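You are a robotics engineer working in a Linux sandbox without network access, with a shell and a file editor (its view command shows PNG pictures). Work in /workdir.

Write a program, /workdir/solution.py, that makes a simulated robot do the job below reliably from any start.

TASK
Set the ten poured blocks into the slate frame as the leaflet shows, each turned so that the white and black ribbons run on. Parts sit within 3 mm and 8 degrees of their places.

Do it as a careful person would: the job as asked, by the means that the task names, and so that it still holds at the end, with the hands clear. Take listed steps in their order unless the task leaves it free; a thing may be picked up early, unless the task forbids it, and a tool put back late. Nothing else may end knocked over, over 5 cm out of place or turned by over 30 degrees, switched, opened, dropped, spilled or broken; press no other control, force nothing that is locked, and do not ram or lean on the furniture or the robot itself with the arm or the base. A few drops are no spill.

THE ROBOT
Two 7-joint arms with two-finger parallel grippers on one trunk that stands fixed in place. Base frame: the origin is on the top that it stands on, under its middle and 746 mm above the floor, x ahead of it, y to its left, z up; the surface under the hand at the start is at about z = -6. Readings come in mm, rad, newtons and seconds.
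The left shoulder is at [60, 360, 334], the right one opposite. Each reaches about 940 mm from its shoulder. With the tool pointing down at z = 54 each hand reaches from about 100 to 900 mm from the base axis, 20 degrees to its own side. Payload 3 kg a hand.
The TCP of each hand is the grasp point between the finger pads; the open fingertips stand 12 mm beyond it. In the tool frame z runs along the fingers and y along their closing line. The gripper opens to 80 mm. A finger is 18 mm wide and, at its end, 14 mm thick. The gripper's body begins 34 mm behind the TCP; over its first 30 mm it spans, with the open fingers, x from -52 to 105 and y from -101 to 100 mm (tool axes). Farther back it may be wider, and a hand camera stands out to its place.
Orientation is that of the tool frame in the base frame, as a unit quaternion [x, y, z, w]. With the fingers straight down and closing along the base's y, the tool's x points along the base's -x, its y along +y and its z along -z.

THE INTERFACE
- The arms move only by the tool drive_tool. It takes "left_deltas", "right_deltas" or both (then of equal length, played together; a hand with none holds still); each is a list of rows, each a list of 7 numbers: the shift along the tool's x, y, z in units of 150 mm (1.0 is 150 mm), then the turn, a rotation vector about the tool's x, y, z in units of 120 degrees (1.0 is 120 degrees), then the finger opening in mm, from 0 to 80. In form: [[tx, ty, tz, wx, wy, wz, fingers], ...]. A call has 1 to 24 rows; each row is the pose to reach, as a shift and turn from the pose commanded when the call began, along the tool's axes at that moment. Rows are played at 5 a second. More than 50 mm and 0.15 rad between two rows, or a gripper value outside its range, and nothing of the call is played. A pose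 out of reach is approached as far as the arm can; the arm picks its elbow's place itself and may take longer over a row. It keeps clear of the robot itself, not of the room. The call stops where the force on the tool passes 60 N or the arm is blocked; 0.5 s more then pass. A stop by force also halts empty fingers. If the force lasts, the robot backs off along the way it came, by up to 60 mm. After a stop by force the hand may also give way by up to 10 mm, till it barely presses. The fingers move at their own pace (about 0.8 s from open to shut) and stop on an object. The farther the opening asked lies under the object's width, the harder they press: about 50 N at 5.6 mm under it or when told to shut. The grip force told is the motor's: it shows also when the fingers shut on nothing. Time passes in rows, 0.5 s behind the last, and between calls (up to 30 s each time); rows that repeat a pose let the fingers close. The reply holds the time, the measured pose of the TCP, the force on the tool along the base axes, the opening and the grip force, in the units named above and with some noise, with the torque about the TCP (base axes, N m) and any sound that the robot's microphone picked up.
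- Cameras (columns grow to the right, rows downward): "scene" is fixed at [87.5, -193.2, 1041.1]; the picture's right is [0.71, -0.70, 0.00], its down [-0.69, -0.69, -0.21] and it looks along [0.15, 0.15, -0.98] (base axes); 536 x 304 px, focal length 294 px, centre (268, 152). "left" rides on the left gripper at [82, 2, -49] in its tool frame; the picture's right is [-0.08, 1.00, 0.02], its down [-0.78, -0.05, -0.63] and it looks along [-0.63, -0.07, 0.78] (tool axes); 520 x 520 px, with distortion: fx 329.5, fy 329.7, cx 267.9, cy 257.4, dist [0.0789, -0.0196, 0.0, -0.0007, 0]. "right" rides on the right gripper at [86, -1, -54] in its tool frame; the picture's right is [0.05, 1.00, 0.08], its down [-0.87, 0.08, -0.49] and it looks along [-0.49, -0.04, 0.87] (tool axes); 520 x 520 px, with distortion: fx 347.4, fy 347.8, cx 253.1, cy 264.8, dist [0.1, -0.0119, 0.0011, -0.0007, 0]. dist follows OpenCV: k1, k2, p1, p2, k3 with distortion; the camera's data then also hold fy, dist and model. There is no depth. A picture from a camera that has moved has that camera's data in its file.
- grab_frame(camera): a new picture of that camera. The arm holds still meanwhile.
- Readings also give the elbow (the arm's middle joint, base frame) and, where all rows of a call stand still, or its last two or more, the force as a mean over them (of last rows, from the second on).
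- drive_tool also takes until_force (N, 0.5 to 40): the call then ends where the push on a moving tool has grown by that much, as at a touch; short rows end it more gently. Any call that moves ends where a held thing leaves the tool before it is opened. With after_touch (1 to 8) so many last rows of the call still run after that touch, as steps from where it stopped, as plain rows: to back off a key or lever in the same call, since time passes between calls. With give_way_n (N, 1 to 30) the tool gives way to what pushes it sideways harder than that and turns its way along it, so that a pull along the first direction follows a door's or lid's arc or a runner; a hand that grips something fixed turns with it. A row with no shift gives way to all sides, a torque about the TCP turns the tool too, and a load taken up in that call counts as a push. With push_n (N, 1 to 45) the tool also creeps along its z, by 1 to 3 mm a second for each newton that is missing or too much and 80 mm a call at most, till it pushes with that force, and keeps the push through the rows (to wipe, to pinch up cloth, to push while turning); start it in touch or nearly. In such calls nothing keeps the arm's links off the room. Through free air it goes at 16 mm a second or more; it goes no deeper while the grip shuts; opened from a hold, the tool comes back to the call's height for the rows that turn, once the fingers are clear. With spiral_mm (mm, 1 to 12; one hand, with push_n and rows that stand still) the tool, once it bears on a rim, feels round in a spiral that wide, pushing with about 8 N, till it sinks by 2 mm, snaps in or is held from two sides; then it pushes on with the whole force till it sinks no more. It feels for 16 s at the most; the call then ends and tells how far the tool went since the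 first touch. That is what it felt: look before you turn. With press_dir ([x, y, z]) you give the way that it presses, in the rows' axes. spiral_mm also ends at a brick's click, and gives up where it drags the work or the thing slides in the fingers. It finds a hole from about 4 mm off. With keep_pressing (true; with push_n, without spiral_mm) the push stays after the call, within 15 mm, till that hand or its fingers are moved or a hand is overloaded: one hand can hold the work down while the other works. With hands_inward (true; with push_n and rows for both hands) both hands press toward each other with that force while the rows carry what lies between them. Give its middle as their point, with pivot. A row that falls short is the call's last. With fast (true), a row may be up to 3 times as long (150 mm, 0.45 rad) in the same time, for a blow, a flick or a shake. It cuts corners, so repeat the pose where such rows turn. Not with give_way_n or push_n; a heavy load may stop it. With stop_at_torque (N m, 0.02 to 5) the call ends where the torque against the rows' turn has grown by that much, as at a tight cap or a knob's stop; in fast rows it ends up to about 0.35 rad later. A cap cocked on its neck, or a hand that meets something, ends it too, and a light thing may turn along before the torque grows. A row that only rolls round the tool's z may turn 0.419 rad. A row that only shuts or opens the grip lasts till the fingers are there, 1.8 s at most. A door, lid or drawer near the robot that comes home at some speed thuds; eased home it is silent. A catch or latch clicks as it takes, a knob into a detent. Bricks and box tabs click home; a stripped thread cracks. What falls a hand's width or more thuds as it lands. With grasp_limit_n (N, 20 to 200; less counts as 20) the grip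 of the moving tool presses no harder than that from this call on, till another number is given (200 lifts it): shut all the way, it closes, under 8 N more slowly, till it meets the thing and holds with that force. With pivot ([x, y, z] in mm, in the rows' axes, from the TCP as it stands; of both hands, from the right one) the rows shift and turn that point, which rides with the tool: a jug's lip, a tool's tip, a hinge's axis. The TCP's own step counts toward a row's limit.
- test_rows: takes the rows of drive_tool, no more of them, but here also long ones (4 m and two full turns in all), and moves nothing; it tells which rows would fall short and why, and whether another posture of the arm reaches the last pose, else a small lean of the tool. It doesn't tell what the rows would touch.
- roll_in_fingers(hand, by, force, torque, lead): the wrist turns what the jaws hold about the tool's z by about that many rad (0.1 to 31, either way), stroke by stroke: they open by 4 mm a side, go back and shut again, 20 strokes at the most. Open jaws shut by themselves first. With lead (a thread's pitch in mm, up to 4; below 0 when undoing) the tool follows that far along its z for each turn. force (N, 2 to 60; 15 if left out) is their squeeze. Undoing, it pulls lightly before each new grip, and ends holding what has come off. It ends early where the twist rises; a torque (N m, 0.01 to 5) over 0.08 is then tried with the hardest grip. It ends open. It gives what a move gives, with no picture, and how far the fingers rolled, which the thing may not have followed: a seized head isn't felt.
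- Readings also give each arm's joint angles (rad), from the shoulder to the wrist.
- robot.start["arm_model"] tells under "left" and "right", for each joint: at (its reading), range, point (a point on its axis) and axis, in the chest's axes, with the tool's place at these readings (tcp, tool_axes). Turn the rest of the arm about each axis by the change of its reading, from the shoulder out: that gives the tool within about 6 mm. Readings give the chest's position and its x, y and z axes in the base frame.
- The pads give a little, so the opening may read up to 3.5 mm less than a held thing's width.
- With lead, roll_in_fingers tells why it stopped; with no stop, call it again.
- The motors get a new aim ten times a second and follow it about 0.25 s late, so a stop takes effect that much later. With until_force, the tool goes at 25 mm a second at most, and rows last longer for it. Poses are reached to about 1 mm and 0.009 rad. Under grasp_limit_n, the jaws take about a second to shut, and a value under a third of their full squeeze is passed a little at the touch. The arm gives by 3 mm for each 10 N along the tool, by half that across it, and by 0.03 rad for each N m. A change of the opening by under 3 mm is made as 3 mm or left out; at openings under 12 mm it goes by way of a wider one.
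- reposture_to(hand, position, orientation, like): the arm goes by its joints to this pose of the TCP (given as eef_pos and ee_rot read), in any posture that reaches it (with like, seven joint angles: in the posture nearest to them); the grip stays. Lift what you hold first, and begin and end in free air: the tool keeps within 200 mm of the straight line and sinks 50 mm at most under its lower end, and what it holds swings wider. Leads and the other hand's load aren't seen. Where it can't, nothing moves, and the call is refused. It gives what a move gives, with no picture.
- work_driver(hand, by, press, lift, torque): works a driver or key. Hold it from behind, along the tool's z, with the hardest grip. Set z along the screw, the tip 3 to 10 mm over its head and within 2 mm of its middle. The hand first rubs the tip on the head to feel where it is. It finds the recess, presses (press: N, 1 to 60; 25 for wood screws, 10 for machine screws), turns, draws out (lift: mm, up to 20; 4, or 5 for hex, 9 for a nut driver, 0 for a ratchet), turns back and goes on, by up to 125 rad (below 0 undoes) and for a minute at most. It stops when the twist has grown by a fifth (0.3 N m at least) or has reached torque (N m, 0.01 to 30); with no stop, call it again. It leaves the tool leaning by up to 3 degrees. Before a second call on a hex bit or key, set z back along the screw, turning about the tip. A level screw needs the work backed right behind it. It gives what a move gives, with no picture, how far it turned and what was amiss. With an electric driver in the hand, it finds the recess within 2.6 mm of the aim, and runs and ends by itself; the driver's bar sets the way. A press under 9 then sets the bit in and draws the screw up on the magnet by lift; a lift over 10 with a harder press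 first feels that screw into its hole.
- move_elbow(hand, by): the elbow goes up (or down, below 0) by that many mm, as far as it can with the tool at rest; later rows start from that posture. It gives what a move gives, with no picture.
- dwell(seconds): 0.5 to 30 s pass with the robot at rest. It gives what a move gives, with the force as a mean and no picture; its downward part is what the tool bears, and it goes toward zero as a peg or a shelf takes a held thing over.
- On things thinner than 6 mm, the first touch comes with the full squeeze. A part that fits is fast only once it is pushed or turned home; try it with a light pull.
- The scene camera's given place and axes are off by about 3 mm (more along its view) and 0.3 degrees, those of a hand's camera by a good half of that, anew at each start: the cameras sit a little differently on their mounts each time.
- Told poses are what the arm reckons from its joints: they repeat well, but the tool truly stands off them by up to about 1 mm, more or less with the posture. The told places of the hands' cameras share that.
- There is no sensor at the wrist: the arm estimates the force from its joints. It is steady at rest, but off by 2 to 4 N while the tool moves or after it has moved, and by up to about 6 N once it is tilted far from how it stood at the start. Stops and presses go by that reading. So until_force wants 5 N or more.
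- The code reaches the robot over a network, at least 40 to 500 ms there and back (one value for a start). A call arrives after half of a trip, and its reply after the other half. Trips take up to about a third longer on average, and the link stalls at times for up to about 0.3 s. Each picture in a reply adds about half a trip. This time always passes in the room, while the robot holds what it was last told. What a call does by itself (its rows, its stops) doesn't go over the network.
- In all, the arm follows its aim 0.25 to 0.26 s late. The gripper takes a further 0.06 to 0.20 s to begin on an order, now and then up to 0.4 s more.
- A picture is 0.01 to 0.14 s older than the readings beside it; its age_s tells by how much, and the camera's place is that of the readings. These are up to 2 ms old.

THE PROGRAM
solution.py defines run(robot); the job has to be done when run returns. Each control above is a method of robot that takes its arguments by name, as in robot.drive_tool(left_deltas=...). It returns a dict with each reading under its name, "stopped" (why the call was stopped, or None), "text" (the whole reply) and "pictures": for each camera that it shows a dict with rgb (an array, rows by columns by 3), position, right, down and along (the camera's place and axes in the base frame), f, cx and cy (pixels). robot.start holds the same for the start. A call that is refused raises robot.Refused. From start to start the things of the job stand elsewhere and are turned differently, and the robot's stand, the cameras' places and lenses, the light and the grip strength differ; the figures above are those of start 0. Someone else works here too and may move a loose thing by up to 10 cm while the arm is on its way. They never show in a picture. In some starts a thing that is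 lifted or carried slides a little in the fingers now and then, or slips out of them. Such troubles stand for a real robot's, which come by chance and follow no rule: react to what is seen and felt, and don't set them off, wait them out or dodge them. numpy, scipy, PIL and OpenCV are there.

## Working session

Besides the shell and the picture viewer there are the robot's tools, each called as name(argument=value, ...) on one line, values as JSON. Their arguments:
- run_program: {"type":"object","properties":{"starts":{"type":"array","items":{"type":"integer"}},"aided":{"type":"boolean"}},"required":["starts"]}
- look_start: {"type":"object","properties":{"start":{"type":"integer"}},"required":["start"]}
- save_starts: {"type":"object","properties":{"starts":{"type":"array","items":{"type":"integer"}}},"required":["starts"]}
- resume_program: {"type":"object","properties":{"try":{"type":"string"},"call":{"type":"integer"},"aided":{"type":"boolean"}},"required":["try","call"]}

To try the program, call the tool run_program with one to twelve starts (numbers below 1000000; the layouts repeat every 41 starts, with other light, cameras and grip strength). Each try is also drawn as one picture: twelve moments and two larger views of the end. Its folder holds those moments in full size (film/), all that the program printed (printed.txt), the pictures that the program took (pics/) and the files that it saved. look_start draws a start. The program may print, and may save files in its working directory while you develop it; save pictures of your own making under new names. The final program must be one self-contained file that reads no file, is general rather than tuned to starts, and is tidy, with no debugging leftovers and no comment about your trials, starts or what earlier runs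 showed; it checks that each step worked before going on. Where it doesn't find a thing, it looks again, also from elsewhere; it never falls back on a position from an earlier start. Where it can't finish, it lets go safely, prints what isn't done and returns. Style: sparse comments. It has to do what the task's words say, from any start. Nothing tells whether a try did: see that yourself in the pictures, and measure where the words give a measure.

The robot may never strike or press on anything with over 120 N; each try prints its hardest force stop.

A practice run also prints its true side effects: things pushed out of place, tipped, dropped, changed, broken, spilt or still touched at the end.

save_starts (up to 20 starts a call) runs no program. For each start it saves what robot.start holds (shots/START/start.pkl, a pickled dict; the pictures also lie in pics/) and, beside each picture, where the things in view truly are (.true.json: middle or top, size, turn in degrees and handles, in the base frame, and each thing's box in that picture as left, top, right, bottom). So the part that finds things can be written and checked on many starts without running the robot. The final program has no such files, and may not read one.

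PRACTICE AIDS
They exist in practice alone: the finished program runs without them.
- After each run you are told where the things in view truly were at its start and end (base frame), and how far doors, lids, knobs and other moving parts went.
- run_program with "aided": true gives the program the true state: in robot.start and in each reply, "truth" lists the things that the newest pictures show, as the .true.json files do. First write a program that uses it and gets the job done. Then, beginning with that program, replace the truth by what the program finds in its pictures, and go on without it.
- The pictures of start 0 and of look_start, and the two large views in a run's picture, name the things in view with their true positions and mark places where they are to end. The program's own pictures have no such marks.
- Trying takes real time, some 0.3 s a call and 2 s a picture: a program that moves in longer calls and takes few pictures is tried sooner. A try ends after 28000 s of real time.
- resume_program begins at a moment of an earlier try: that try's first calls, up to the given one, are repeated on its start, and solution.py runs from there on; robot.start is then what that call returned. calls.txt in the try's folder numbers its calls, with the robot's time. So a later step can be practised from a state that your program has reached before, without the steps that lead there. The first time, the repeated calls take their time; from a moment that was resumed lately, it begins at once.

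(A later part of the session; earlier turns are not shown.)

View /workdir/runs/052_start2050/film.png

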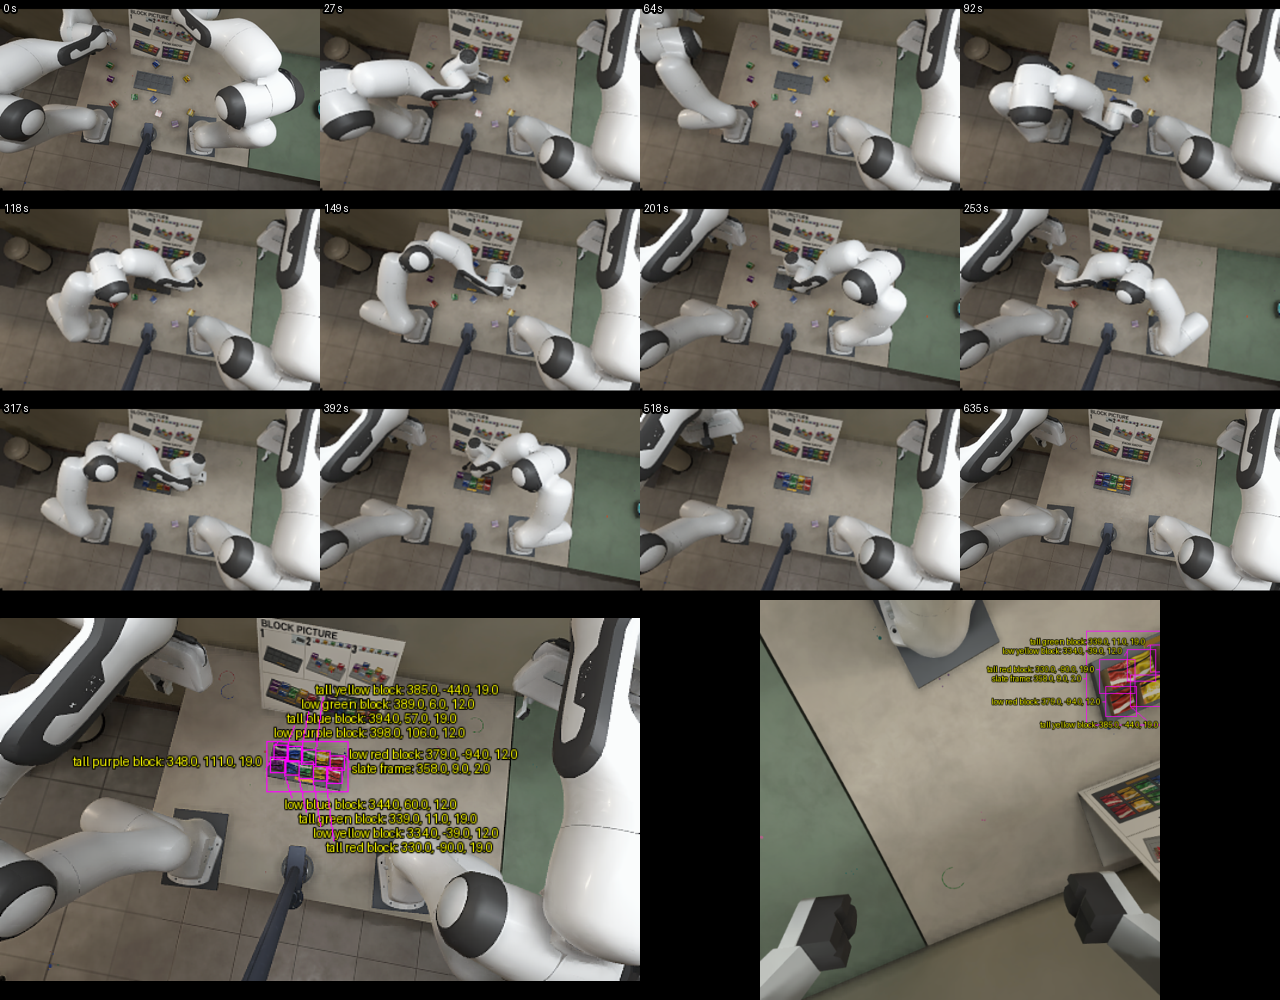

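```bash
cd /workdir; sed -n 1180,1600p solution.py
```

```text
        spots = low + np.dstack([*np.meshgrid(np.arange(columns), np.arange(rows)), np.zeros((rows, columns))]) * step
        total, count = np.zeros((2, rows, columns), np.float32)
        for view in views:
            pixels = view.project(spots)
            usable = view.shows(pixels) & (view.steepness(spots) > 0.45) & ~self.behind_leaflet(view, spots)
            total += usable * np.maximum(remap(self.colour_cues(view)[0], pixels), 0)
            count += usable
        wood = total / np.maximum(count, 1)
        rating, found = cv2.blur(wood, (9, 9)) - 2 * cv2.blur(wood, (41, 41)), []
        rating[self.scene.leaflet_distance(spots) < 0] = 0
        while rating.max() > 0.2 and len(found) < 3:
            found.append(spots.reshape(-1, 3)[rating.argmax()])
            rating[np.linalg.norm(spots - found[-1], axis=-1) < 60] = 0
        return sorted(found, key=lambda spot: apart(spot, self.scene.frame))

    def cover(self, views, cues, k, centres, axes):
        """How well blocks at these middles and with these axes account for the cues, as a share of a face."""
        half, total = self.scene.half_size(k), 0
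        points = centres[:, None, None] + (SKIN * half) @ np.swapaxes(axes, 1, 2)[:, None]
        for view, (wood, colours) in zip(views, cues):
            pixels = view.project(points)
            shown = np.column_stack([remap(colours, pixels[:, 0]).mean(-1), remap(wood, pixels[:, 1:]).mean(-1)])
            total += (facing(view, centres, axes) * shown) @ (half[2] / (np.abs(SIDES) @ half))
        return total / len(views)

    def guesses_by_face(self, views, k, spot, random):
        """Middles, axes and free ways of block k where its face shows near a spot: at each level, and aslant."""
        scene, region, guesses = self.scene, spot[:2] + [[-90], [90]], []
        for level in (0, *LEVELS):
            found = [sighting for view in views for sighting in self.sightings(view, [k], region, level)]
            if found:
                place = max(found, key=lambda sighting: sighting[0])[2]
                guesses.append((scene.block_box(k, place)[0], block_axes(place), ON_A_LEVEL))
        if guesses:
            centres, axes, _ = map(np.array, zip(*guesses))
            turns = Rotation.from_matrix(axes)
            aslant = evolve(lambda *poses: self.face_match(views, k, *poses)[:, 0], centres, turns, ANY_WAY, random)
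            guesses.append((*aslant, ANY_WAY))
        return guesses

    def guesses_by_wood(self, views, cues, k, spot, random):
        """Middles, axes and free ways of block k that suit the wood near a spot: on a side, face down and aslant."""
        scene, count = self.scene, 3000
        for roll in (np.pi / 2, np.pi, None, None, None):
            if roll:
                turns = Rotation.from_euler("yz", [(roll, yaw) for yaw in random.uniform(0, 2 * np.pi, count)])
                heights, free = np.full(count, scene.block_box(k, np.append(np.zeros(5), roll))[1][2]), ON_A_LEVEL
            else:
                turns = Rotation.from_quat(random.normal(size=(count, 4)))
                heights, free = random.uniform(15, 70, count), ANY_WAY
            centres = np.column_stack([spot[:2] + random.normal(0, 18, (count, 2)), scene.table + heights])
            yield *evolve(partial(self.cover, views, cues, k), centres, turns, free, random), free

    def find_stray(self, views, spot):
        """Looks for a missing block near a spot, lying any way up, and notes it if it is found."""
        scene, random, fits = self.scene, np.random.default_rng(0), []
        cues = [self.colour_cues(view) for view in views]
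        for k in scene.missing():
            face = block_axes(scene.lost.get(k, np.zeros(6)))[:, 2]
            by_face = self.guesses_by_face(views, k, spot, random)
            for *guess, free in chain(by_face, self.guesses_by_wood(views, cues, k, spot, random)):
                spread = np.repeat([2, 0.07], 3) * np.maximum(free, 0.1)
                centre, axes, support = self.fit_block(views, k, *guess, np.eye(3), spread, 5000, 12)
                for way_up in (axes, axes * [1, -1, -1]):
                    cover = self.cover(views, cues, k, centre[None], way_up[None])[0]
                    match = self.face_match(views, k, centre[None], way_up[None])[0]
                    place = scene.place_of(k, centre, way_up @ turn(match.argmax() * np.pi / 2))
                    if support > 0.42 and cover + match.max() > 0.15 and place[2] > scene.table - 5:
                        plausible = (free is ON_A_LEVEL) + face @ way_up[:, 2]
                        fits.append((support + 0.5 * (cover + match.max()) + 0.04 * plausible, k, place))
        if fits:
            _, k, scene.blocks[k] = max(fits, key=lambda fit: fit[0])
            scene.lost.pop(k, None)
            self.certainty[k] = 0
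        return bool(fits)


# ---------------------------------------------------------------- the job

PARKED = [-0.48, 0, 2.02, 0, 2.04, 0.07]  # all joints but the first
FIRST_LOOKS = (((330, 260, 500, -0.25, 0.3), (300, -110, 500, 0.25, 0.3)),
               ((330, 360, 500, 0.45, 0.3), (280, -110, 520, -0.4, 0.3)),
               ((400, 260, 480, -0.8, 0.1), (310, -80, 480, 0.7, 0.1)))
SEATING_LEANS = (0, 0.15, -0.15, 0.3, -0.3)
LEANS = np.linspace(-0.45, 0.95, 8)
STEEP_LEANS = (0.3, 0.55)  # with these a camera looks about straight down
THREE_SIDES = ((0, STEEP_LEANS), (1.4, (0, 0.2)), (-1.4, (0, 0.2)))
NUDGES = 0.8 * np.array([[0, 0], [0, 0], [1, 1], [-1, -1], [1, -1], [-1, 1]])  # for a block that meets the rim
LONGEST_SLIDE = 39.0
MOST_SETBACKS, MOST_SWEEPS = 20, 4
SEARCH_TARGETS = ((150, -170), (150, 170), (300, 0), (600, 400), (400, -300), (300, 520), (550, 0), (220, -480))


class Setback(Exception):
    """A step did not work out; the scene has to be looked at again."""


class Transfer:
    """A plan to fetch a block and carry it to a place."""

    def __init__(self, cost, hand, grip, opening, slanted, fetch, carry, source, place):
        self.cost, self.hand, self.grip, self.opening, self.slanted = cost, hand, grip, opening, slanted
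        self.fetch, self.carry, self.source, self.place = fetch, carry, source, place


class Mover:
    """Drives the arms. One arm works at a time while the other is parked."""

    def __init__(self, robot, scene):
        self.robot, self.state, self.scene = robot, robot.start, scene
        self.arms = {hand: Arm(hand, robot.start) for hand in HANDS}
        self.planner = Planner(scene, self.arms)
        self.opening = dict.fromkeys(HANDS, 80.0)

    def joints(self, hand):
        return np.array(self.state[hand + "_joint angles"])

    def rotation(self, hand):
        return Rotation.from_quat(self.state[hand + "_ee_rot"])

    def pose(self, hand):
        return pose_of(self.state[hand + "_eef_pos"], self.rotation(hand).as_matrix())

    def grips_block(self, hand):
        return abs(self.state[hand + "_opening"] + 1 - self.scene.unit) < 3.5 and self.state[hand + "_finger_force"] > 5

    def rows(self, hand, poses):
        back = self.rotation(hand).inv()
        shifts = back.apply(poses[:, :3] - self.pose(hand)[:3]) / 150
        turns = (back * Rotation.from_matrix(tool_axes(poses))).as_rotvec()
        for i in range(1, len(turns)):
            if np.linalg.norm(turns[i] - turns[i - 1]) > np.pi:  # past a half turn, go on the same way round
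                turns[i] *= 1 - 2 * np.pi / np.linalg.norm(turns[i])
        turns /= np.radians(120)
        return {hand + "_deltas": np.column_stack([shifts, turns, np.full(len(poses), self.opening[hand])]).tolist()}

    def between(self, hand, waypoints, pace):
        """Poses from here through the waypoints, pace times a full row apart."""
        last, poses = self.pose(hand), []
        last[3] = waypoints[0][3] - wrap(waypoints[0][3] - last[3])
        for pose in waypoints:
            count = max(1, int(np.ceil(row_count(last, pose) / pace)))
            poses.extend(np.linspace(last, pose, count + 1)[1:])
            last = pose
        return np.array(poses)

    def is_at(self, hand, pose, tolerance=4):
        miss = self.pose(hand) - pose
        return np.linalg.norm(miss[:3]) < tolerance and abs(wrap(miss[3:])).max() < tolerance / 160

    def drive(self, hand, waypoints, pace=1.0, **options):
        """Returns whether the last waypoint was reached without a stop."""
        poses = self.between(hand, waypoints, pace)
        for chunk in np.array_split(poses, np.ceil(len(poses) / 22)):
            self.state = self.robot.drive_tool(**self.rows(hand, chunk), **options)
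            if not self.state["stopped"] and not self.is_at(hand, chunk[-1]):
                self.state = self.robot.dwell(seconds=0.5)
                if not self.is_at(hand, chunk[-1]) and self.is_at(hand, chunk[-1], 20):
                    rest = self.between(hand, chunk[-1:], 0.1)
                    self.state = self.robot.drive_tool(**self.rows(hand, rest), **options)
            if self.state["stopped"] or not self.is_at(hand, chunk[-1]):
                return False
        return True

    def move(self, hand, waypoints, pace=1.0):
        if not self.drive(hand, waypoints, pace):
            raise Setback(f"the {hand} hand fell short: {self.state['stopped'] or 'out of reach'}")

    def set_fingers(self, hand, opening):
        self.opening[hand] = float(opening)
        for _ in range(2):  # a stop halts the fingers too
            self.state = self.robot.drive_tool(**{hand + "_deltas": [[0.0] * 6 + [self.opening[hand]]] * 2})
            if not self.state["stopped"]:
                break

    def allowed(self, hand, waypoints):
        poses = self.between(hand, waypoints, 8)
        return len(poses) <= 24 and "short" not in self.robot.test_rows(**self.rows(hand, poses))["text"]

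    def find_route(self, hand, goals, loaded=False):
        """The best route to any of the goals (hover, last) that the robot agrees to."""
        trips = [(self.joints(hand), self.pose(hand), *goal) for goal in goals]
        searches = [(3, 12), (40 // len(goals) + 8, np.inf), (800, np.inf)]
        for detours, most_strain in searches if loaded else searches[:2]:
            found = self.planner.routes(hand, trips, self.joints(other(hand)), loaded, detours)
            for route in cheapest(route for routes in found for route in routes[:6])[:10]:
                if route.strain < most_strain and self.allowed(hand, route.waypoints):
                    return route
        return None

    def go(self, hand, goals):
        """Goes to the handiest of the poses; returns whether any could be reached."""
        route = self.find_route(hand, [(goal, goal) for goal in goals])
        if route:
            self.move(hand, route.waypoints[:-1])
        return route is not None

    def swing(self, hand, goal):
        """Goes to a posture by the joints, if that way is clear; returns whether it got there."""
        start = self.joints(hand)
        if not self.planner.swing_is_clear(hand, start, goal, self.joints(other(hand))):
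            return False
        steps = np.linspace(start, goal, int(np.abs(goal - start).max() / 1.6) + 2)[1:]
        for joints, position, axes in zip(steps, *self.arms[hand].forward(steps)[:2]):
            try:
                self.state = self.robot.reposture_to(hand=hand, position=position.tolist(), like=joints.tolist(),
                                                     orientation=Rotation.from_matrix(axes).as_quat().tolist())
            except self.robot.Refused:
                return False
            if self.state["stopped"]:
                raise Setback(f"the {hand} arm was stopped: {self.state['stopped']}")
        return True

    def park(self, hand):
        """Takes an arm out of the way; only straight up while no leaflet tells where the wall may be."""
        if self.scene.leaflet is None:
            return self.move(hand, [raised(self.pose(hand), max(0, 430 - self.pose(hand)[2]))])
        arm = self.arms[hand]
        postures = [np.r_[outward * np.sign(arm.base[1]), PARKED] for outward in (0.35, 0, -0.4, -0.8, -1.1)]
        postures = [joints for joints in postures if self.planner.is_roomy(hand, joints)]
        if any(np.abs(self.joints(hand) - joints).max() < 0.25 for joints in postures[:1]):
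            return
        for _ in range(3):
            for joints in postures:
                if self.swing(hand, joints):
                    return
                position = arm.forward(joints[None])[0][0]
                if self.go(hand, [np.r_[position, joints[0], 0.45]]):
                    self.swing(hand, joints)
                    return
            here = self.pose(hand)
            self.go(hand, [np.r_[arm.base + 450 * turn(bearing)[:2, 0], here[2] + 50, yaw, 0.2]
                           for bearing in arm.bearing(here) + np.array([-0.5, 0, 0.5]) for yaw in (here[3], bearing)])
        raise Setback(f"the {hand} arm finds no way to park")

    def park_both(self):
        for hand in HANDS:
            self.park(hand)


class Job:
    def __init__(self, robot):
        self.scene = Scene()
        self.mover = Mover(robot, self.scene)
        self.planner = self.mover.planner
        self.eyes = Eyes(robot, self.scene)
        self.load = None
        self.first_looks = cycle(FIRST_LOOKS)
        self.vain_sweeps = 0
        self.slid = 0.0            # how far the frame has been drawn
        self.on_table = []         # points known to lie on the table's top
        self.attempt = None        # block, hand and side of the grip in work
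        self.failures = Counter()  # by attempt
        self.reaches = Counter()   # by attempt and purpose, since a block was last lifted

    # ---- looking

    def look(self, hand):
        return self.eyes.take(hand, self.mover.state)

    def look_at(self, hand, target, distance, yaws, leans):
        """A list with one picture of the target, or with none if the hand can't get there."""
        poses = np.array([[0, 0, 0, yaw, lean] for yaw in yaws for lean in leans], float)
        poses[:, :3] = target - tool_axes(poses) @ self.eyes.focus(hand, distance)
        self.mover.park(other(hand))
        self.mover.opening[hand] = 80.0
        return [self.look(hand)] if self.mover.go(hand, poses) else []

    def hands_by_reach(self, point):
        return sorted(HANDS, key=lambda hand: abs(np.linalg.norm(point[:2] - self.mover.arms[hand].base) - 480))

    def look_down(self, point, distance, side=0.0, leans=STEEP_LEANS):
        target = np.append(point[:2], self.scene.table + 20)
        for spins, hand in product(((0, -0.4, 0.4), (-1.2, 1.2, -2.2, 2.2)), self.hands_by_reach(target)):
            yaws = self.mover.arms[hand].bearing(target) + side + np.array(spins)
            if views := self.look_at(hand, target, distance, yaws, leans):
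                return views
        return []

    def overview(self):
        self.mover.park_both()
        return [self.look(hand) for hand in HANDS]

    def find_leaflet(self):
        mover, views = self.mover, []
        mover.park_both()
        for left, right in islice(self.first_looks, len(FIRST_LOOKS)):
            stations = {"left": np.array(left), "right": np.array(right)}
            for hand in sorted(HANDS, key=lambda hand: abs(mover.pose(hand)[1] - stations[hand][1])):
                mover.go(hand, [stations[hand]])
            views += [self.look(hand) for hand in HANDS]
            if self.eyes.find_leaflet(views):
                return views
        raise Setback("the leaflet was not found")

    def read_leaflet(self):
        scene = self.scene
        panel, yaw = on_leaflet(np.zeros((1, 2)), scene.leaflet, scene.table)[0], scene.leaflet[2] + np.pi / 2
        for (distance, side), hand in product(((230, 0), (280, 0.3), (280, -0.3)), self.hands_by_reach(panel)):
            for view in self.look_at(hand, panel, distance, yaw + side + np.array([0, -0.15, 0.15]), (-0.3, -0.1)):
                if self.eyes.read_leaflet(view):
                    return
        raise Setback("the leaflet could not be read")

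    def find_frame(self, views):
        targets = iter(SEARCH_TARGETS)
        while not self.eyes.find_frame(views):
            target = next(targets, None)
            if target is None:
                raise Setback("the frame was not found")
            views += self.look_down(np.array(target), 480)

    def calibrate(self, views):
        """Looks at the frame from several sides, for its size and place and for the cameras' true mounts."""
        centre = self.scene.frame_box()[0]
        for hand in HANDS:
            for yaws, leans in (((-1.5, -1.2), (0.3, 0.1)), ((0, -0.3, 0.3), (0.6, 0.75)), ((1.5, 1.2), (0.3, 0.1)),
                                ((0.3, 0, 0.6), (-0.15, 0))):
                views += self.look_at(hand, centre, 260, self.mover.arms[hand].bearing(centre) + np.array(yaws), leans)
        if not self.eyes.calibrate(views):
            raise Setback("the frame could not be measured")

    def hints_in(self, views):
        """Notes the blocks that show, and tells where doubtful faces or bare wood may be missing ones."""
        eyes = self.eyes
        faces = eyes.find_blocks(views)[1]
        return faces + eyes.faces_on_frame(views) + eyes.lumps(views) if views and self.scene.missing() else []

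    def search_at(self, spot):
        """Looks for a missing block at a spot, from up to three sides. Returns new hints."""
        known, views = len(self.scene.blocks), []
        for side in THREE_SIDES:
            views += self.look_down(spot, 250, *side)
            hints = self.hints_in(views)
            near = [hint for hint in hints if is_near(hint, spot, 60)]
            if len(self.scene.blocks) > known or len(views) > 1 and not near:
                return hints
            spot = near[0] if near else spot
        if near:
            self.eyes.find_stray(views, spot)
        return hints

    def find_blocks(self, views=()):
        """While a block is missing, looks closer at hints, those near lost blocks first, then all over the table."""
        scene, visited, sweep = self.scene, [], list(SEARCH_TARGETS)
        hints = self.hints_in(views)
        while scene.missing() and sweep and self.vain_sweeps < MOST_SWEEPS:
            former = [place for k, place in scene.lost.items() if k not in scene.blocks]
            likely = [hint for hint in hints if any(is_near(hint, place, 150) for place in former)]
            spots = [spot for spot in likely + former + hints if not any(is_near(spot, seen, 40) for seen in visited)]
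            if spots and len(visited) < 4 + (len(SEARCH_TARGETS) - len(sweep)) // 2:
                visited.append(spots[0])
                hints += self.search_at(spots[0])
            else:
                hints = self.hints_in(self.look_down(np.array(sweep.pop(0)), 430)) + hints
        self.vain_sweeps += bool(scene.missing())

    def get_bearings(self):
        scene = self.scene
        views = self.find_leaflet() + self.overview()
        self.find_frame(views)
        self.calibrate(views)
        self.read_leaflet()
        self.find_blocks(views)
        x, y, yaw, width = scene.leaflet
        recognised = [place[:2] for k, place in scene.blocks.items() if self.eyes.certainty[k]]
        leaflet_ends = [[x, y] + side * width * turn(yaw)[:2, 0] for side in (-0.5, 0.5)]
        self.on_table = [[0, 0], scene.frame[:2], *recognised, *leaflet_ends]

    # ---- planning

    def openings(self, k, grip, place):
        """The widest finger opening and the kind of approach that leave room round a block."""
        pose = raised(grip.pose(self.scene, k, place), 1)
        for spare in (24, 14, 9) if abs(place[4]) > 0.15 else (14, 9, 5):
            opening = self.scene.unit + spare
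            if self.planner.hand_gap(pose, opening, k) < 1.5:
                continue
            for slanted in ((False, True) if abs(grip.lean) > 0.25 else (False,)):
                way = np.linspace(pose, grip.hover(self.scene, k, place, slanted), 5)[1:]
                if all(self.planner.hand_gap(step, opening, k) > 1.5 for step in way):
                    return opening, slanted
        return None

    def can_let_go(self, k, grip, place):
        pose = raised(grip.pose(self.scene, k, place), 2 if place[2] > self.scene.table else -3)
        return self.planner.hand_gap(pose, self.scene.unit + 6, k) > 0

    def transfers(self, k, source, grips, places, detours):
        """Ways to take block k from the source to one of the places, cheapest first."""
        scene, mover, options = self.scene, self.mover, []
        usable = [(grip, *room) for grip in grips if (room := self.openings(k, grip, source))]
        for hand in HANDS:
            start, idle = (mover.joints(hand), mover.pose(hand)), mover.joints(other(hand))
            trips = [(*start, grip.hover(scene, k, source, slanted), grip.pose(scene, k, source))
                     for grip, _, slanted in usable]
            fetches = self.planner.routes(hand, trips, idle, False, detours)
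            picks = [(routes[0], *use) for routes, use in zip(fetches, usable) if routes]
            picks = sorted(picks, key=lambda pick: pick[0].cost)[:max(2, 16 // len(places))]
            pairs = [(pick, place) for pick in picks for place in places if self.can_let_go(k, pick[1], place)]
            trips = [(fetch.joints, fetch.waypoints[2], grip.hover(scene, k, place, False), grip.pose(scene, k, place))
                     for (fetch, grip, _, _), place in pairs]
            carries = self.planner.routes(hand, trips, idle, True, detours)
            for routes, ((fetch, grip, opening, slanted), place) in zip(carries, pairs):
                if routes:
                    awkward = 60 * abs(grip.lean) + abs(grip.shift) + 2 * (scene.unit + 14 - opening)
                    cost = fetch.cost + routes[0].cost + awkward + 30 * self.failures[k, hand, grip.side]
                    options.append(Transfer(cost, hand, grip, opening, slanted, fetch, routes[0], source, place))
        return cheapest(options)

    def seating_grips(self, k, leans=SEATING_LEANS):
        scene, seat = self.scene, self.scene.seat(k)
        taken = any(is_near(seat, place, scene.unit) for j, place in scene.blocks.items() if j != k)
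        if taken or self.planner.way_out(seat, 0).any():
            return []
        grips = [Grip(side, lean, 0, False) for side in range(4) for lean in leans]
        return [grip for grip in grips if self.can_let_go(k, grip, seat)]

    def direct(self, k, source):
        options = []
        for leans, detours in (((0,), 3), (SEATING_LEANS, 10)):
```

```bash
cd /workdir; sed -n 1600,1958p solution.py
```

```text
        for leans, detours in (((0,), 3), (SEATING_LEANS, 10)):
            options += self.transfers(k, source, self.seating_grips(k, leans), [self.scene.seat(k)], detours)
            if any(option.cost < 80 for option in options):
                break
        return cheapest(options)

    def free_spots(self, k):
        """Clear places amid the things on the table, best first."""
        scene = self.scene
        hull = cv2.convexHull(np.float32(self.on_table))
        grid = np.array([[x, y, scene.table + 5] for x in range(100, 800, 20) for y in range(-500, 640, 20)
                         if cv2.pointPolygonTest(hull, (x, y), True) > 15])
        room = np.min([box_distance(grid, *box) for box in scene.boxes(k)] + [scene.leaflet_distance(grid) - 50], 0)
        reach = np.array([np.linalg.norm(grid[:, :2] - arm.base, axis=1) for arm in self.mover.arms.values()])
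        awkward = (np.maximum(310 - reach, 0) + np.maximum(reach - 720, 0)).sum(0) + np.maximum(230 - grid[:, 0], 0)
        way = sum(np.linalg.norm(grid[:, :2] - end[:2], axis=1) for end in (scene.blocks[k], scene.seat(k)))
        cost = awkward + 0.1 * way + 3 * np.maximum(80 - room, 0)
        spots = []
        for i in np.argsort(cost):
            if room[i] > 0.75 * scene.unit + 15 and all(np.linalg.norm(grid[i, :2] - spot) > 100 for spot in spots):
                spots.append(grid[i, :2])
        return spots[:6]

    def places_at(self, spot, roll):
        return [np.r_[spot, self.scene.table, self.scene.frame[2] + i * np.pi / 2, 0, roll] for i in range(4)]

    def relays(self, k):
        """Ways to set block k down on a free spot, from which it can then go to its pocket if that is free."""
        scene, source = self.scene, self.scene.blocks[k]
        grips = [Grip(side, lean, shift, deep) for side in range(4) for deep in {True, source[2] < scene.table + 5}
                 for lean in (0, 0.25, -0.2, 0.5, -0.35, 0.7, -0.45, 0.85) for shift in (0, -7, 7, -14, 14)]
        for spot in self.free_spots(k):
            for option in self.transfers(k, source, grips, self.places_at(spot, 0), 8)[:6]:
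                if not self.seating_grips(k) or self.direct(k, option.place):
                    yield option

    def rightings(self, k):
        """Ways to take a tumbled block to a free spot, rolled toward lying face up if it can be."""
        scene, source = self.scene, self.scene.blocks[k]
        _, half, deep = scene.half_size(k)
        points = [np.array([-x * half, 0, z * (deep - 3)]) for x in (0, 0.4, 0.86) for z in (-1, -0.5, 0, 0.5, 1)]
        for rolling, spot, angles in product((True, False), self.free_spots(k)[:3], readings(block_axes(source))):
            place, roll = np.r_[source[:3], angles], angles[2]
            end = max(0 if roll < 1.85 else np.pi / 2, roll - (LEANS[-1] - LEANS[0])) if rolling else roll
            grips = [Tipping(side, lean, point, roll) for side, lean, point in product((0, 2), LEANS, points)
                     if LEANS[0] - 0.01 < lean + (1 - side) * (end - roll) < LEANS[-1] + 0.01]
            grips = [grip for grip in grips
                     if block_axes(place) @ grip.point @ tool_axes(grip.pose(scene, k, place))[:, 2] < 3]
            yield from self.transfers(k, place, grips, self.places_at(spot, end), 8)[:2]

    def ways_aside(self, k):
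        return self.rightings(k) if is_tumbled(self.scene.blocks[k]) else self.relays(k)

    def in_the_way(self, k):
        """The neighbours without which block k could be taken."""
        blocks = self.scene.blocks
        for j in [j for j in blocks if j != k and is_near(blocks[j], blocks[k], 1.6 * self.scene.unit)]:
            place = blocks.pop(j)
            frees = next(self.ways_aside(k), None)
            blocks[j] = place
            if frees:
                yield j

    def agreed(self, options):
        """The first option whose whole way the robot agrees to."""
        for option in islice(options, 12):
            fetch, carry = option.fetch.waypoints, option.carry.waypoints
            if self.mover.allowed(option.hand, [*fetch, fetch[2], *carry]):
                return option
        return None

    # ---- handling

    def pick(self, k, option):
        """Returns False, with empty hands, if the block lies so differently that it needs a new plan."""
        scene, mover, hand, grip = self.scene, self.mover, option.hand, option.grip
        scene.blocks[k] = option.source
        mover.opening[hand] = option.opening
        mover.move(hand, option.fetch.waypoints[:-1])
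        if not self.eyes.locate_block(self.look(hand), k):
            self.failures[self.attempt] += 1
            scene.forget(k)
            return False
        source = scene.blocks[k]
        pose, hover = grip.pose(scene, k, source), grip.hover(scene, k, source, option.slanted)
        cramped = self.planner.hand_gap(raised(pose, 1), option.opening, k) < 0.7
        if cramped or not is_near(source, option.source, 10, 0.15):
            return False
        mover.move(hand, [hover, pose + (hover - pose) * 18 / (hover[2] - pose[2])], 0.6)
        if mover.drive(hand, [pose], 0.09, until_force=9):
            mover.set_fingers(hand, 0)
        if not mover.grips_block(hand):
            mover.set_fingers(hand, min(80, max(option.opening, mover.state[hand + "_opening"] + 4)))
            mover.drive(hand, [hover], 0.5)
            raise Setback(f"the {NAMES[k]} was not caught")
        self.load = Load(scene, hand, k, grip, mover.pose(hand))
        scene.seated.discard(k)
        out = self.planner.way_out(source, 4)
        mover.move(hand, [raised(pose, 3), raised(pose, 5) + out, hover + out], 0.5)
        return True

    def carry(self, place):
        scene, mover, load = self.scene, self.mover, self.load
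        goal = load.grip.hover(scene, load.k, place, False), load.grip.pose(scene, load.k, place)
        route = mover.find_route(load.hand, [goal], loaded=True)
        if route is None:
            raise Setback(f"there is no way to carry the {NAMES[load.k]}")
        mover.move(load.hand, route.waypoints[:-1])

    def look_at_load(self):
        view = self.look(self.load.hand)
        if not self.mover.grips_block(self.load.hand) or not self.eyes.locate_load(view, self.load):
            raise Setback(f"the {NAMES[self.load.k]} is not in the fingers as it should be")
        return view

    def let_go(self, place):
        """Frees the load and returns a picture from above it. A block that comes along is taken down again."""
        mover, load, self.load = self.mover, self.load, None
        hand, down = load.hand, mover.pose(load.hand)
        self.scene.blocks[load.k] = place
        for spare in (7, 14, 20):
            mover.set_fingers(hand, self.scene.unit + spare)
            mover.move(hand, [raised(down, 55)], 0.6)
            view = self.look(hand)
            if not self.eyes.clings(view, load):
                return view
            mover.set_fingers(hand, 0)
            if not mover.grips_block(hand):
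                return view
            mover.drive(hand, [down], 0.06, until_force=6)
        self.load = load
        raise Setback(f"the {NAMES[load.k]} clings to a finger")

    def lower(self, place):
        """Lowers the load till it rests, and lets it go."""
        mover, hand = self.mover, self.load.hand
        pose = self.load.pose(self.scene, place)
        mover.move(hand, [np.r_[pose[:2], mover.pose(hand)[2], pose[3:]]], 0.6)
        mover.drive(hand, [raised(pose, -1)], 0.09, until_force=6)
        self.let_go(place)

    def set_down(self, place):
        """Puts the load on the table. Unless it is sure to lie as planned, it then counts as lost."""
        load = self.load
        self.carry(place)
        located = self.eyes.locate_load(self.look(load.hand), load)
        if not self.mover.grips_block(load.hand):
            raise Setback(f"the {NAMES[load.k]} has left the fingers")
        self.lower(place)
        if not located or is_tumbled(load.source):
            self.scene.forget(load.k)

    def aim(self, in_doubt):
        """The tool's pose that seats the load, from the load and the frame as they show side by side."""
        mover, load = self.mover, self.load
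        views = [self.look_at_load()]
        if in_doubt or not (self.eyes.shows_frame_well(views[0]) and self.eyes.track_frame(views)):
            low = mover.pose(load.hand)
            mover.drive(load.hand, [raised(low, 60)], 0.6)
            views.append(self.look_at_load())
            if not self.eyes.track_frame(views, in_doubt):
                raise Setback("the frame is not where it was")
            mover.move(load.hand, [low], 0.6)
        return load.pose(self.scene, self.scene.seat(load.k))

    def press_home(self, hand, seated):
        """Pushes on gently for as long as the block sinks; returns how far it stays above its seat."""
        scene, mover = self.scene, self.mover
        beside = RIM if HEIGHTS[self.load.k] == LOW else FLOOR + LOW
        goal = raised(seated, max(-1.5, scene.table + beside * scene.unit + TIP_GAP + tip_depth(seated[4]) - seated[2]))
        if goal[2] - seated[2] > (RIM - FLOOR) * scene.unit / 2:
            raise Setback(f"the {NAMES[self.load.k]} is held too deep to go in")
        for _ in range(3):
            before = mover.pose(hand)[2]
            mover.drive(hand, [goal], 0.045, until_force=6)
            if mover.pose(hand)[2] - max(goal[2], seated[2]) < 1.5 or before - mover.pose(hand)[2] < 0.7:
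                break
        return mover.pose(hand)[2] - seated[2]

    def slide_frame(self, hand):
        """Draws the frame out by the held block where an arm's foot bars some of its pockets."""
        scene, mover, planner = self.scene, self.mover, self.planner
        shift = max((planner.way_out(scene.seat(k), 24) for k in range(10)), key=np.linalg.norm)
        length = min(np.linalg.norm(shift), LONGEST_SLIDE - self.slid)
        if length < 6:
            return
        start = mover.pose(hand)
        shift *= length / np.linalg.norm(shift)
        slab = Eyes.lay(FOOT_EDGES[:, 0], self.eyes.known_frame()) + shift[:3]
        if scene.leaflet_distance(slab).min() > ROOM_GAP and mover.allowed(hand, [start + shift]) \
                and planner.room_gap(place_balls(HAND_BALLS, start + shift), HAND_BALLS[:, 3]) > ROOM_GAP:
            mover.drive(hand, [start + shift], 0.09, until_force=25)
            moved = (mover.pose(hand) - start)[:2]
            self.slid += np.linalg.norm(moved)
            scene.move_frame(scene.frame + np.append(moved, 0))

    def insert(self, place):
        scene, mover, hand, k = self.scene, self.mover, self.load.hand, self.load.k
        self.carry(place)
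        depth, height = (RIM - FLOOR) * scene.unit, mover.pose(hand)[2]
        for misses, nudge in enumerate(NUDGES):
            seated = self.aim(misses > 0)
            seated[:2] += turn(seated[3])[:2, :2] @ nudge
            over = np.r_[seated[:2], height, seated[3:]]
            mover.move(hand, [over, raised(seated, depth + 7)], 0.5)
            for gap in (4.5, 3):
                mover.move(hand, [raised(seated, depth + gap)], 0.5)
            if self.press_home(hand, seated) < depth / 2 and mover.grips_block(hand):
                self.slide_frame(hand)
                return self.confirm(k, self.let_go(scene.seat(k)))
            mover.move(hand, [over], 0.5)
        raise Setback(f"the {NAMES[k]} does not go in")

    def confirm(self, k, *close_views):
        """Counts a block as seated once it is seen so. From farther off, its edges alone are no proof."""
        scene, eyes = self.scene, self.eyes
        scene.seated.discard(k)
        farther = (view for side in THREE_SIDES for view in self.look_down(scene.seat(k), 190, *side))
        for view in chain(close_views, farther):
            scene.blocks[k] = scene.seat(k)
            if eyes.locate_block(view, k) if view in close_views else k in eyes.find_blocks([view], True)[0]:
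                eyes.track_frame([view])
                if scene.is_in_seat(k, scene.blocks[k]):
                    scene.seated.add(k)
                    scene.blocks[k] = scene.seat(k)
                    return
        scene.forget(k)
        raise Setback(f"the {NAMES[k]} does not sit right")

    def transfer(self, k, options, put):
        """Tries the first agreed option that hasn't twice been in vain; returns whether there was one."""
        option = self.agreed(option for option in options if self.reaches[(k, option.hand, option.grip.side), put] < 2)
        if option:
            self.attempt = k, option.hand, option.grip.side
            self.reaches[self.attempt, put] += 1
            if self.pick(k, option):
                self.reaches.clear()
                put(option.place)
            self.attempt = None
        return option is not None

    def advance(self, waiting):
        """Does one transfer for one of the waiting blocks."""
        scene = self.scene
        self.find_blocks()
        self.mover.park_both()
        known = sorted((k for k in waiting if k in scene.blocks), key=scene.lies_plainly)
        for k in known:
            if scene.is_in_seat(k, scene.blocks[k]):
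                return self.confirm(k)
            if not self.seating_grips(k):
                continue
            if not is_tumbled(scene.blocks[k]) and self.transfer(k, self.direct(k, scene.blocks[k]), self.insert):
                return
            if any(self.transfer(j, self.ways_aside(j), self.set_down) for j in chain([k], self.in_the_way(k))):
                return
        strays = [j for j in scene.blocks if j not in scene.seated and not scene.lies_plainly(j)]
        if any(self.transfer(j, self.ways_aside(j), self.set_down) for j in strays):
            return
        for k in known:
            if is_near(scene.blocks[k], scene.seat(k), 4, 0.1) and not is_tumbled(scene.blocks[k]):
                return self.confirm(k)
        for k in known + strays:
            scene.forget(k)
        self.reaches.clear()
        raise Setback("no block that is due can be found and reached")

    def inspect(self, first_looks=()):
        """Looks over the frame; seated blocks that no view shows in their pockets count as loose again."""
        scene, unseen = self.scene, set(self.scene.seated)
        for views in chain(first_looks, (self.look_down(scene.frame, 270, side) for side in (0, 1.4, -1.4))):
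            if views and not self.eyes.track_frame(views):
                self.find_frame(views + self.overview())
            seen, _ = self.eyes.find_blocks(views, True)
            unseen -= {k for k, place in seen.items() if scene.is_in_seat(k, place)}
            if not unseen:
                break
        for k in unseen:
            with suppress(Setback):
                self.confirm(k)
        self.mover.park_both()

    def put_back(self):
        """Sets the load down on a free spot, else where it came from, else on whatever is below."""
        scene, mover, load = self.scene, self.mover, self.load
        here = mover.pose(load.hand)
        mover.drive(load.hand, [raised(here, max(0, scene.table + 80 - here[2]))], 0.5)
        places = [place for spot in self.free_spots(load.k)[:2] for place in self.places_at(spot, load.source[5])]
        for place in [*places, load.source] if load.source[2] < scene.table + 5 else places:
            with suppress(Setback):
                return self.set_down(place)
            if not self.load or not mover.grips_block(load.hand):
                return
        here = mover.pose(load.hand)
        below = (here[:3] + tool_axes(here) @ load.centre)[:2]
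        tops = [centre[2] + half[2] for centre, half, yaw in scene.boxes(load.k)
                if box_distance(np.append(below, centre[2]), centre, half, yaw) < 0.7 * scene.unit]
        yaw = here[3] - load.grip.side * np.pi / 2
        self.lower(np.r_[below, max(tops, default=scene.table), yaw, 0, load.source[5]])
        scene.forget(load.k)

    def free_hands(self):
        """Puts back what is held and lifts the hands."""
        scene, mover, load = self.scene, self.mover, self.load
        if load:
            mover.set_fingers(load.hand, 0)
            if mover.grips_block(load.hand):
                self.put_back()
            if self.load:
                self.load = None
                scene.forget(load.k)
                scene.lost[load.k] = np.r_[mover.pose(load.hand)[:4], 0, 0]
        for hand in HANDS:
            if mover.pose(hand)[2] < scene.table + 70:
                mover.drive(hand, [raised(mover.pose(hand), 55)], 0.6)

    def recover(self):
        self.failures[self.attempt] += 1
        self.free_hands()
        if self.on_table:
            views = self.overview()
            self.inspect([views])
            self.find_blocks(views)

    def waiting(self):
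        """The blocks of the leaflet's first unfinished step."""
        return next((left for step in STEPS if (left := [k for k in step if k not in self.scene.seated])), [])

    def work(self):
        if not self.on_table:
            self.get_bearings()
        for _ in range(30):
            if self.waiting():
                self.advance(self.waiting())
            if not self.waiting():
                self.inspect()
            if not self.waiting():
                return
        raise Setback("the work does not get on")

    def run(self):
        for setbacks in range(MOST_SETBACKS):
            try:
                if setbacks:
                    self.recover()
                self.work()
                print("All ten blocks sit in the frame as the leaflet shows.")
                return
            except Exception as trouble:  # whatever went wrong, the hands must not be left holding a block
                print(f"{type(trouble).__name__}: {trouble}")
        with suppress(Setback, self.mover.robot.Refused):
            self.free_hands()
            self.mover.park_both()
        loose = [NAMES[k] for k in range(10) if k not in self.scene.seated]
        print("Not done:", "setting the " + ", ".join(loose) if loose else "the last check of the picture")


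def run(robot):
    Job(robot).run()
```

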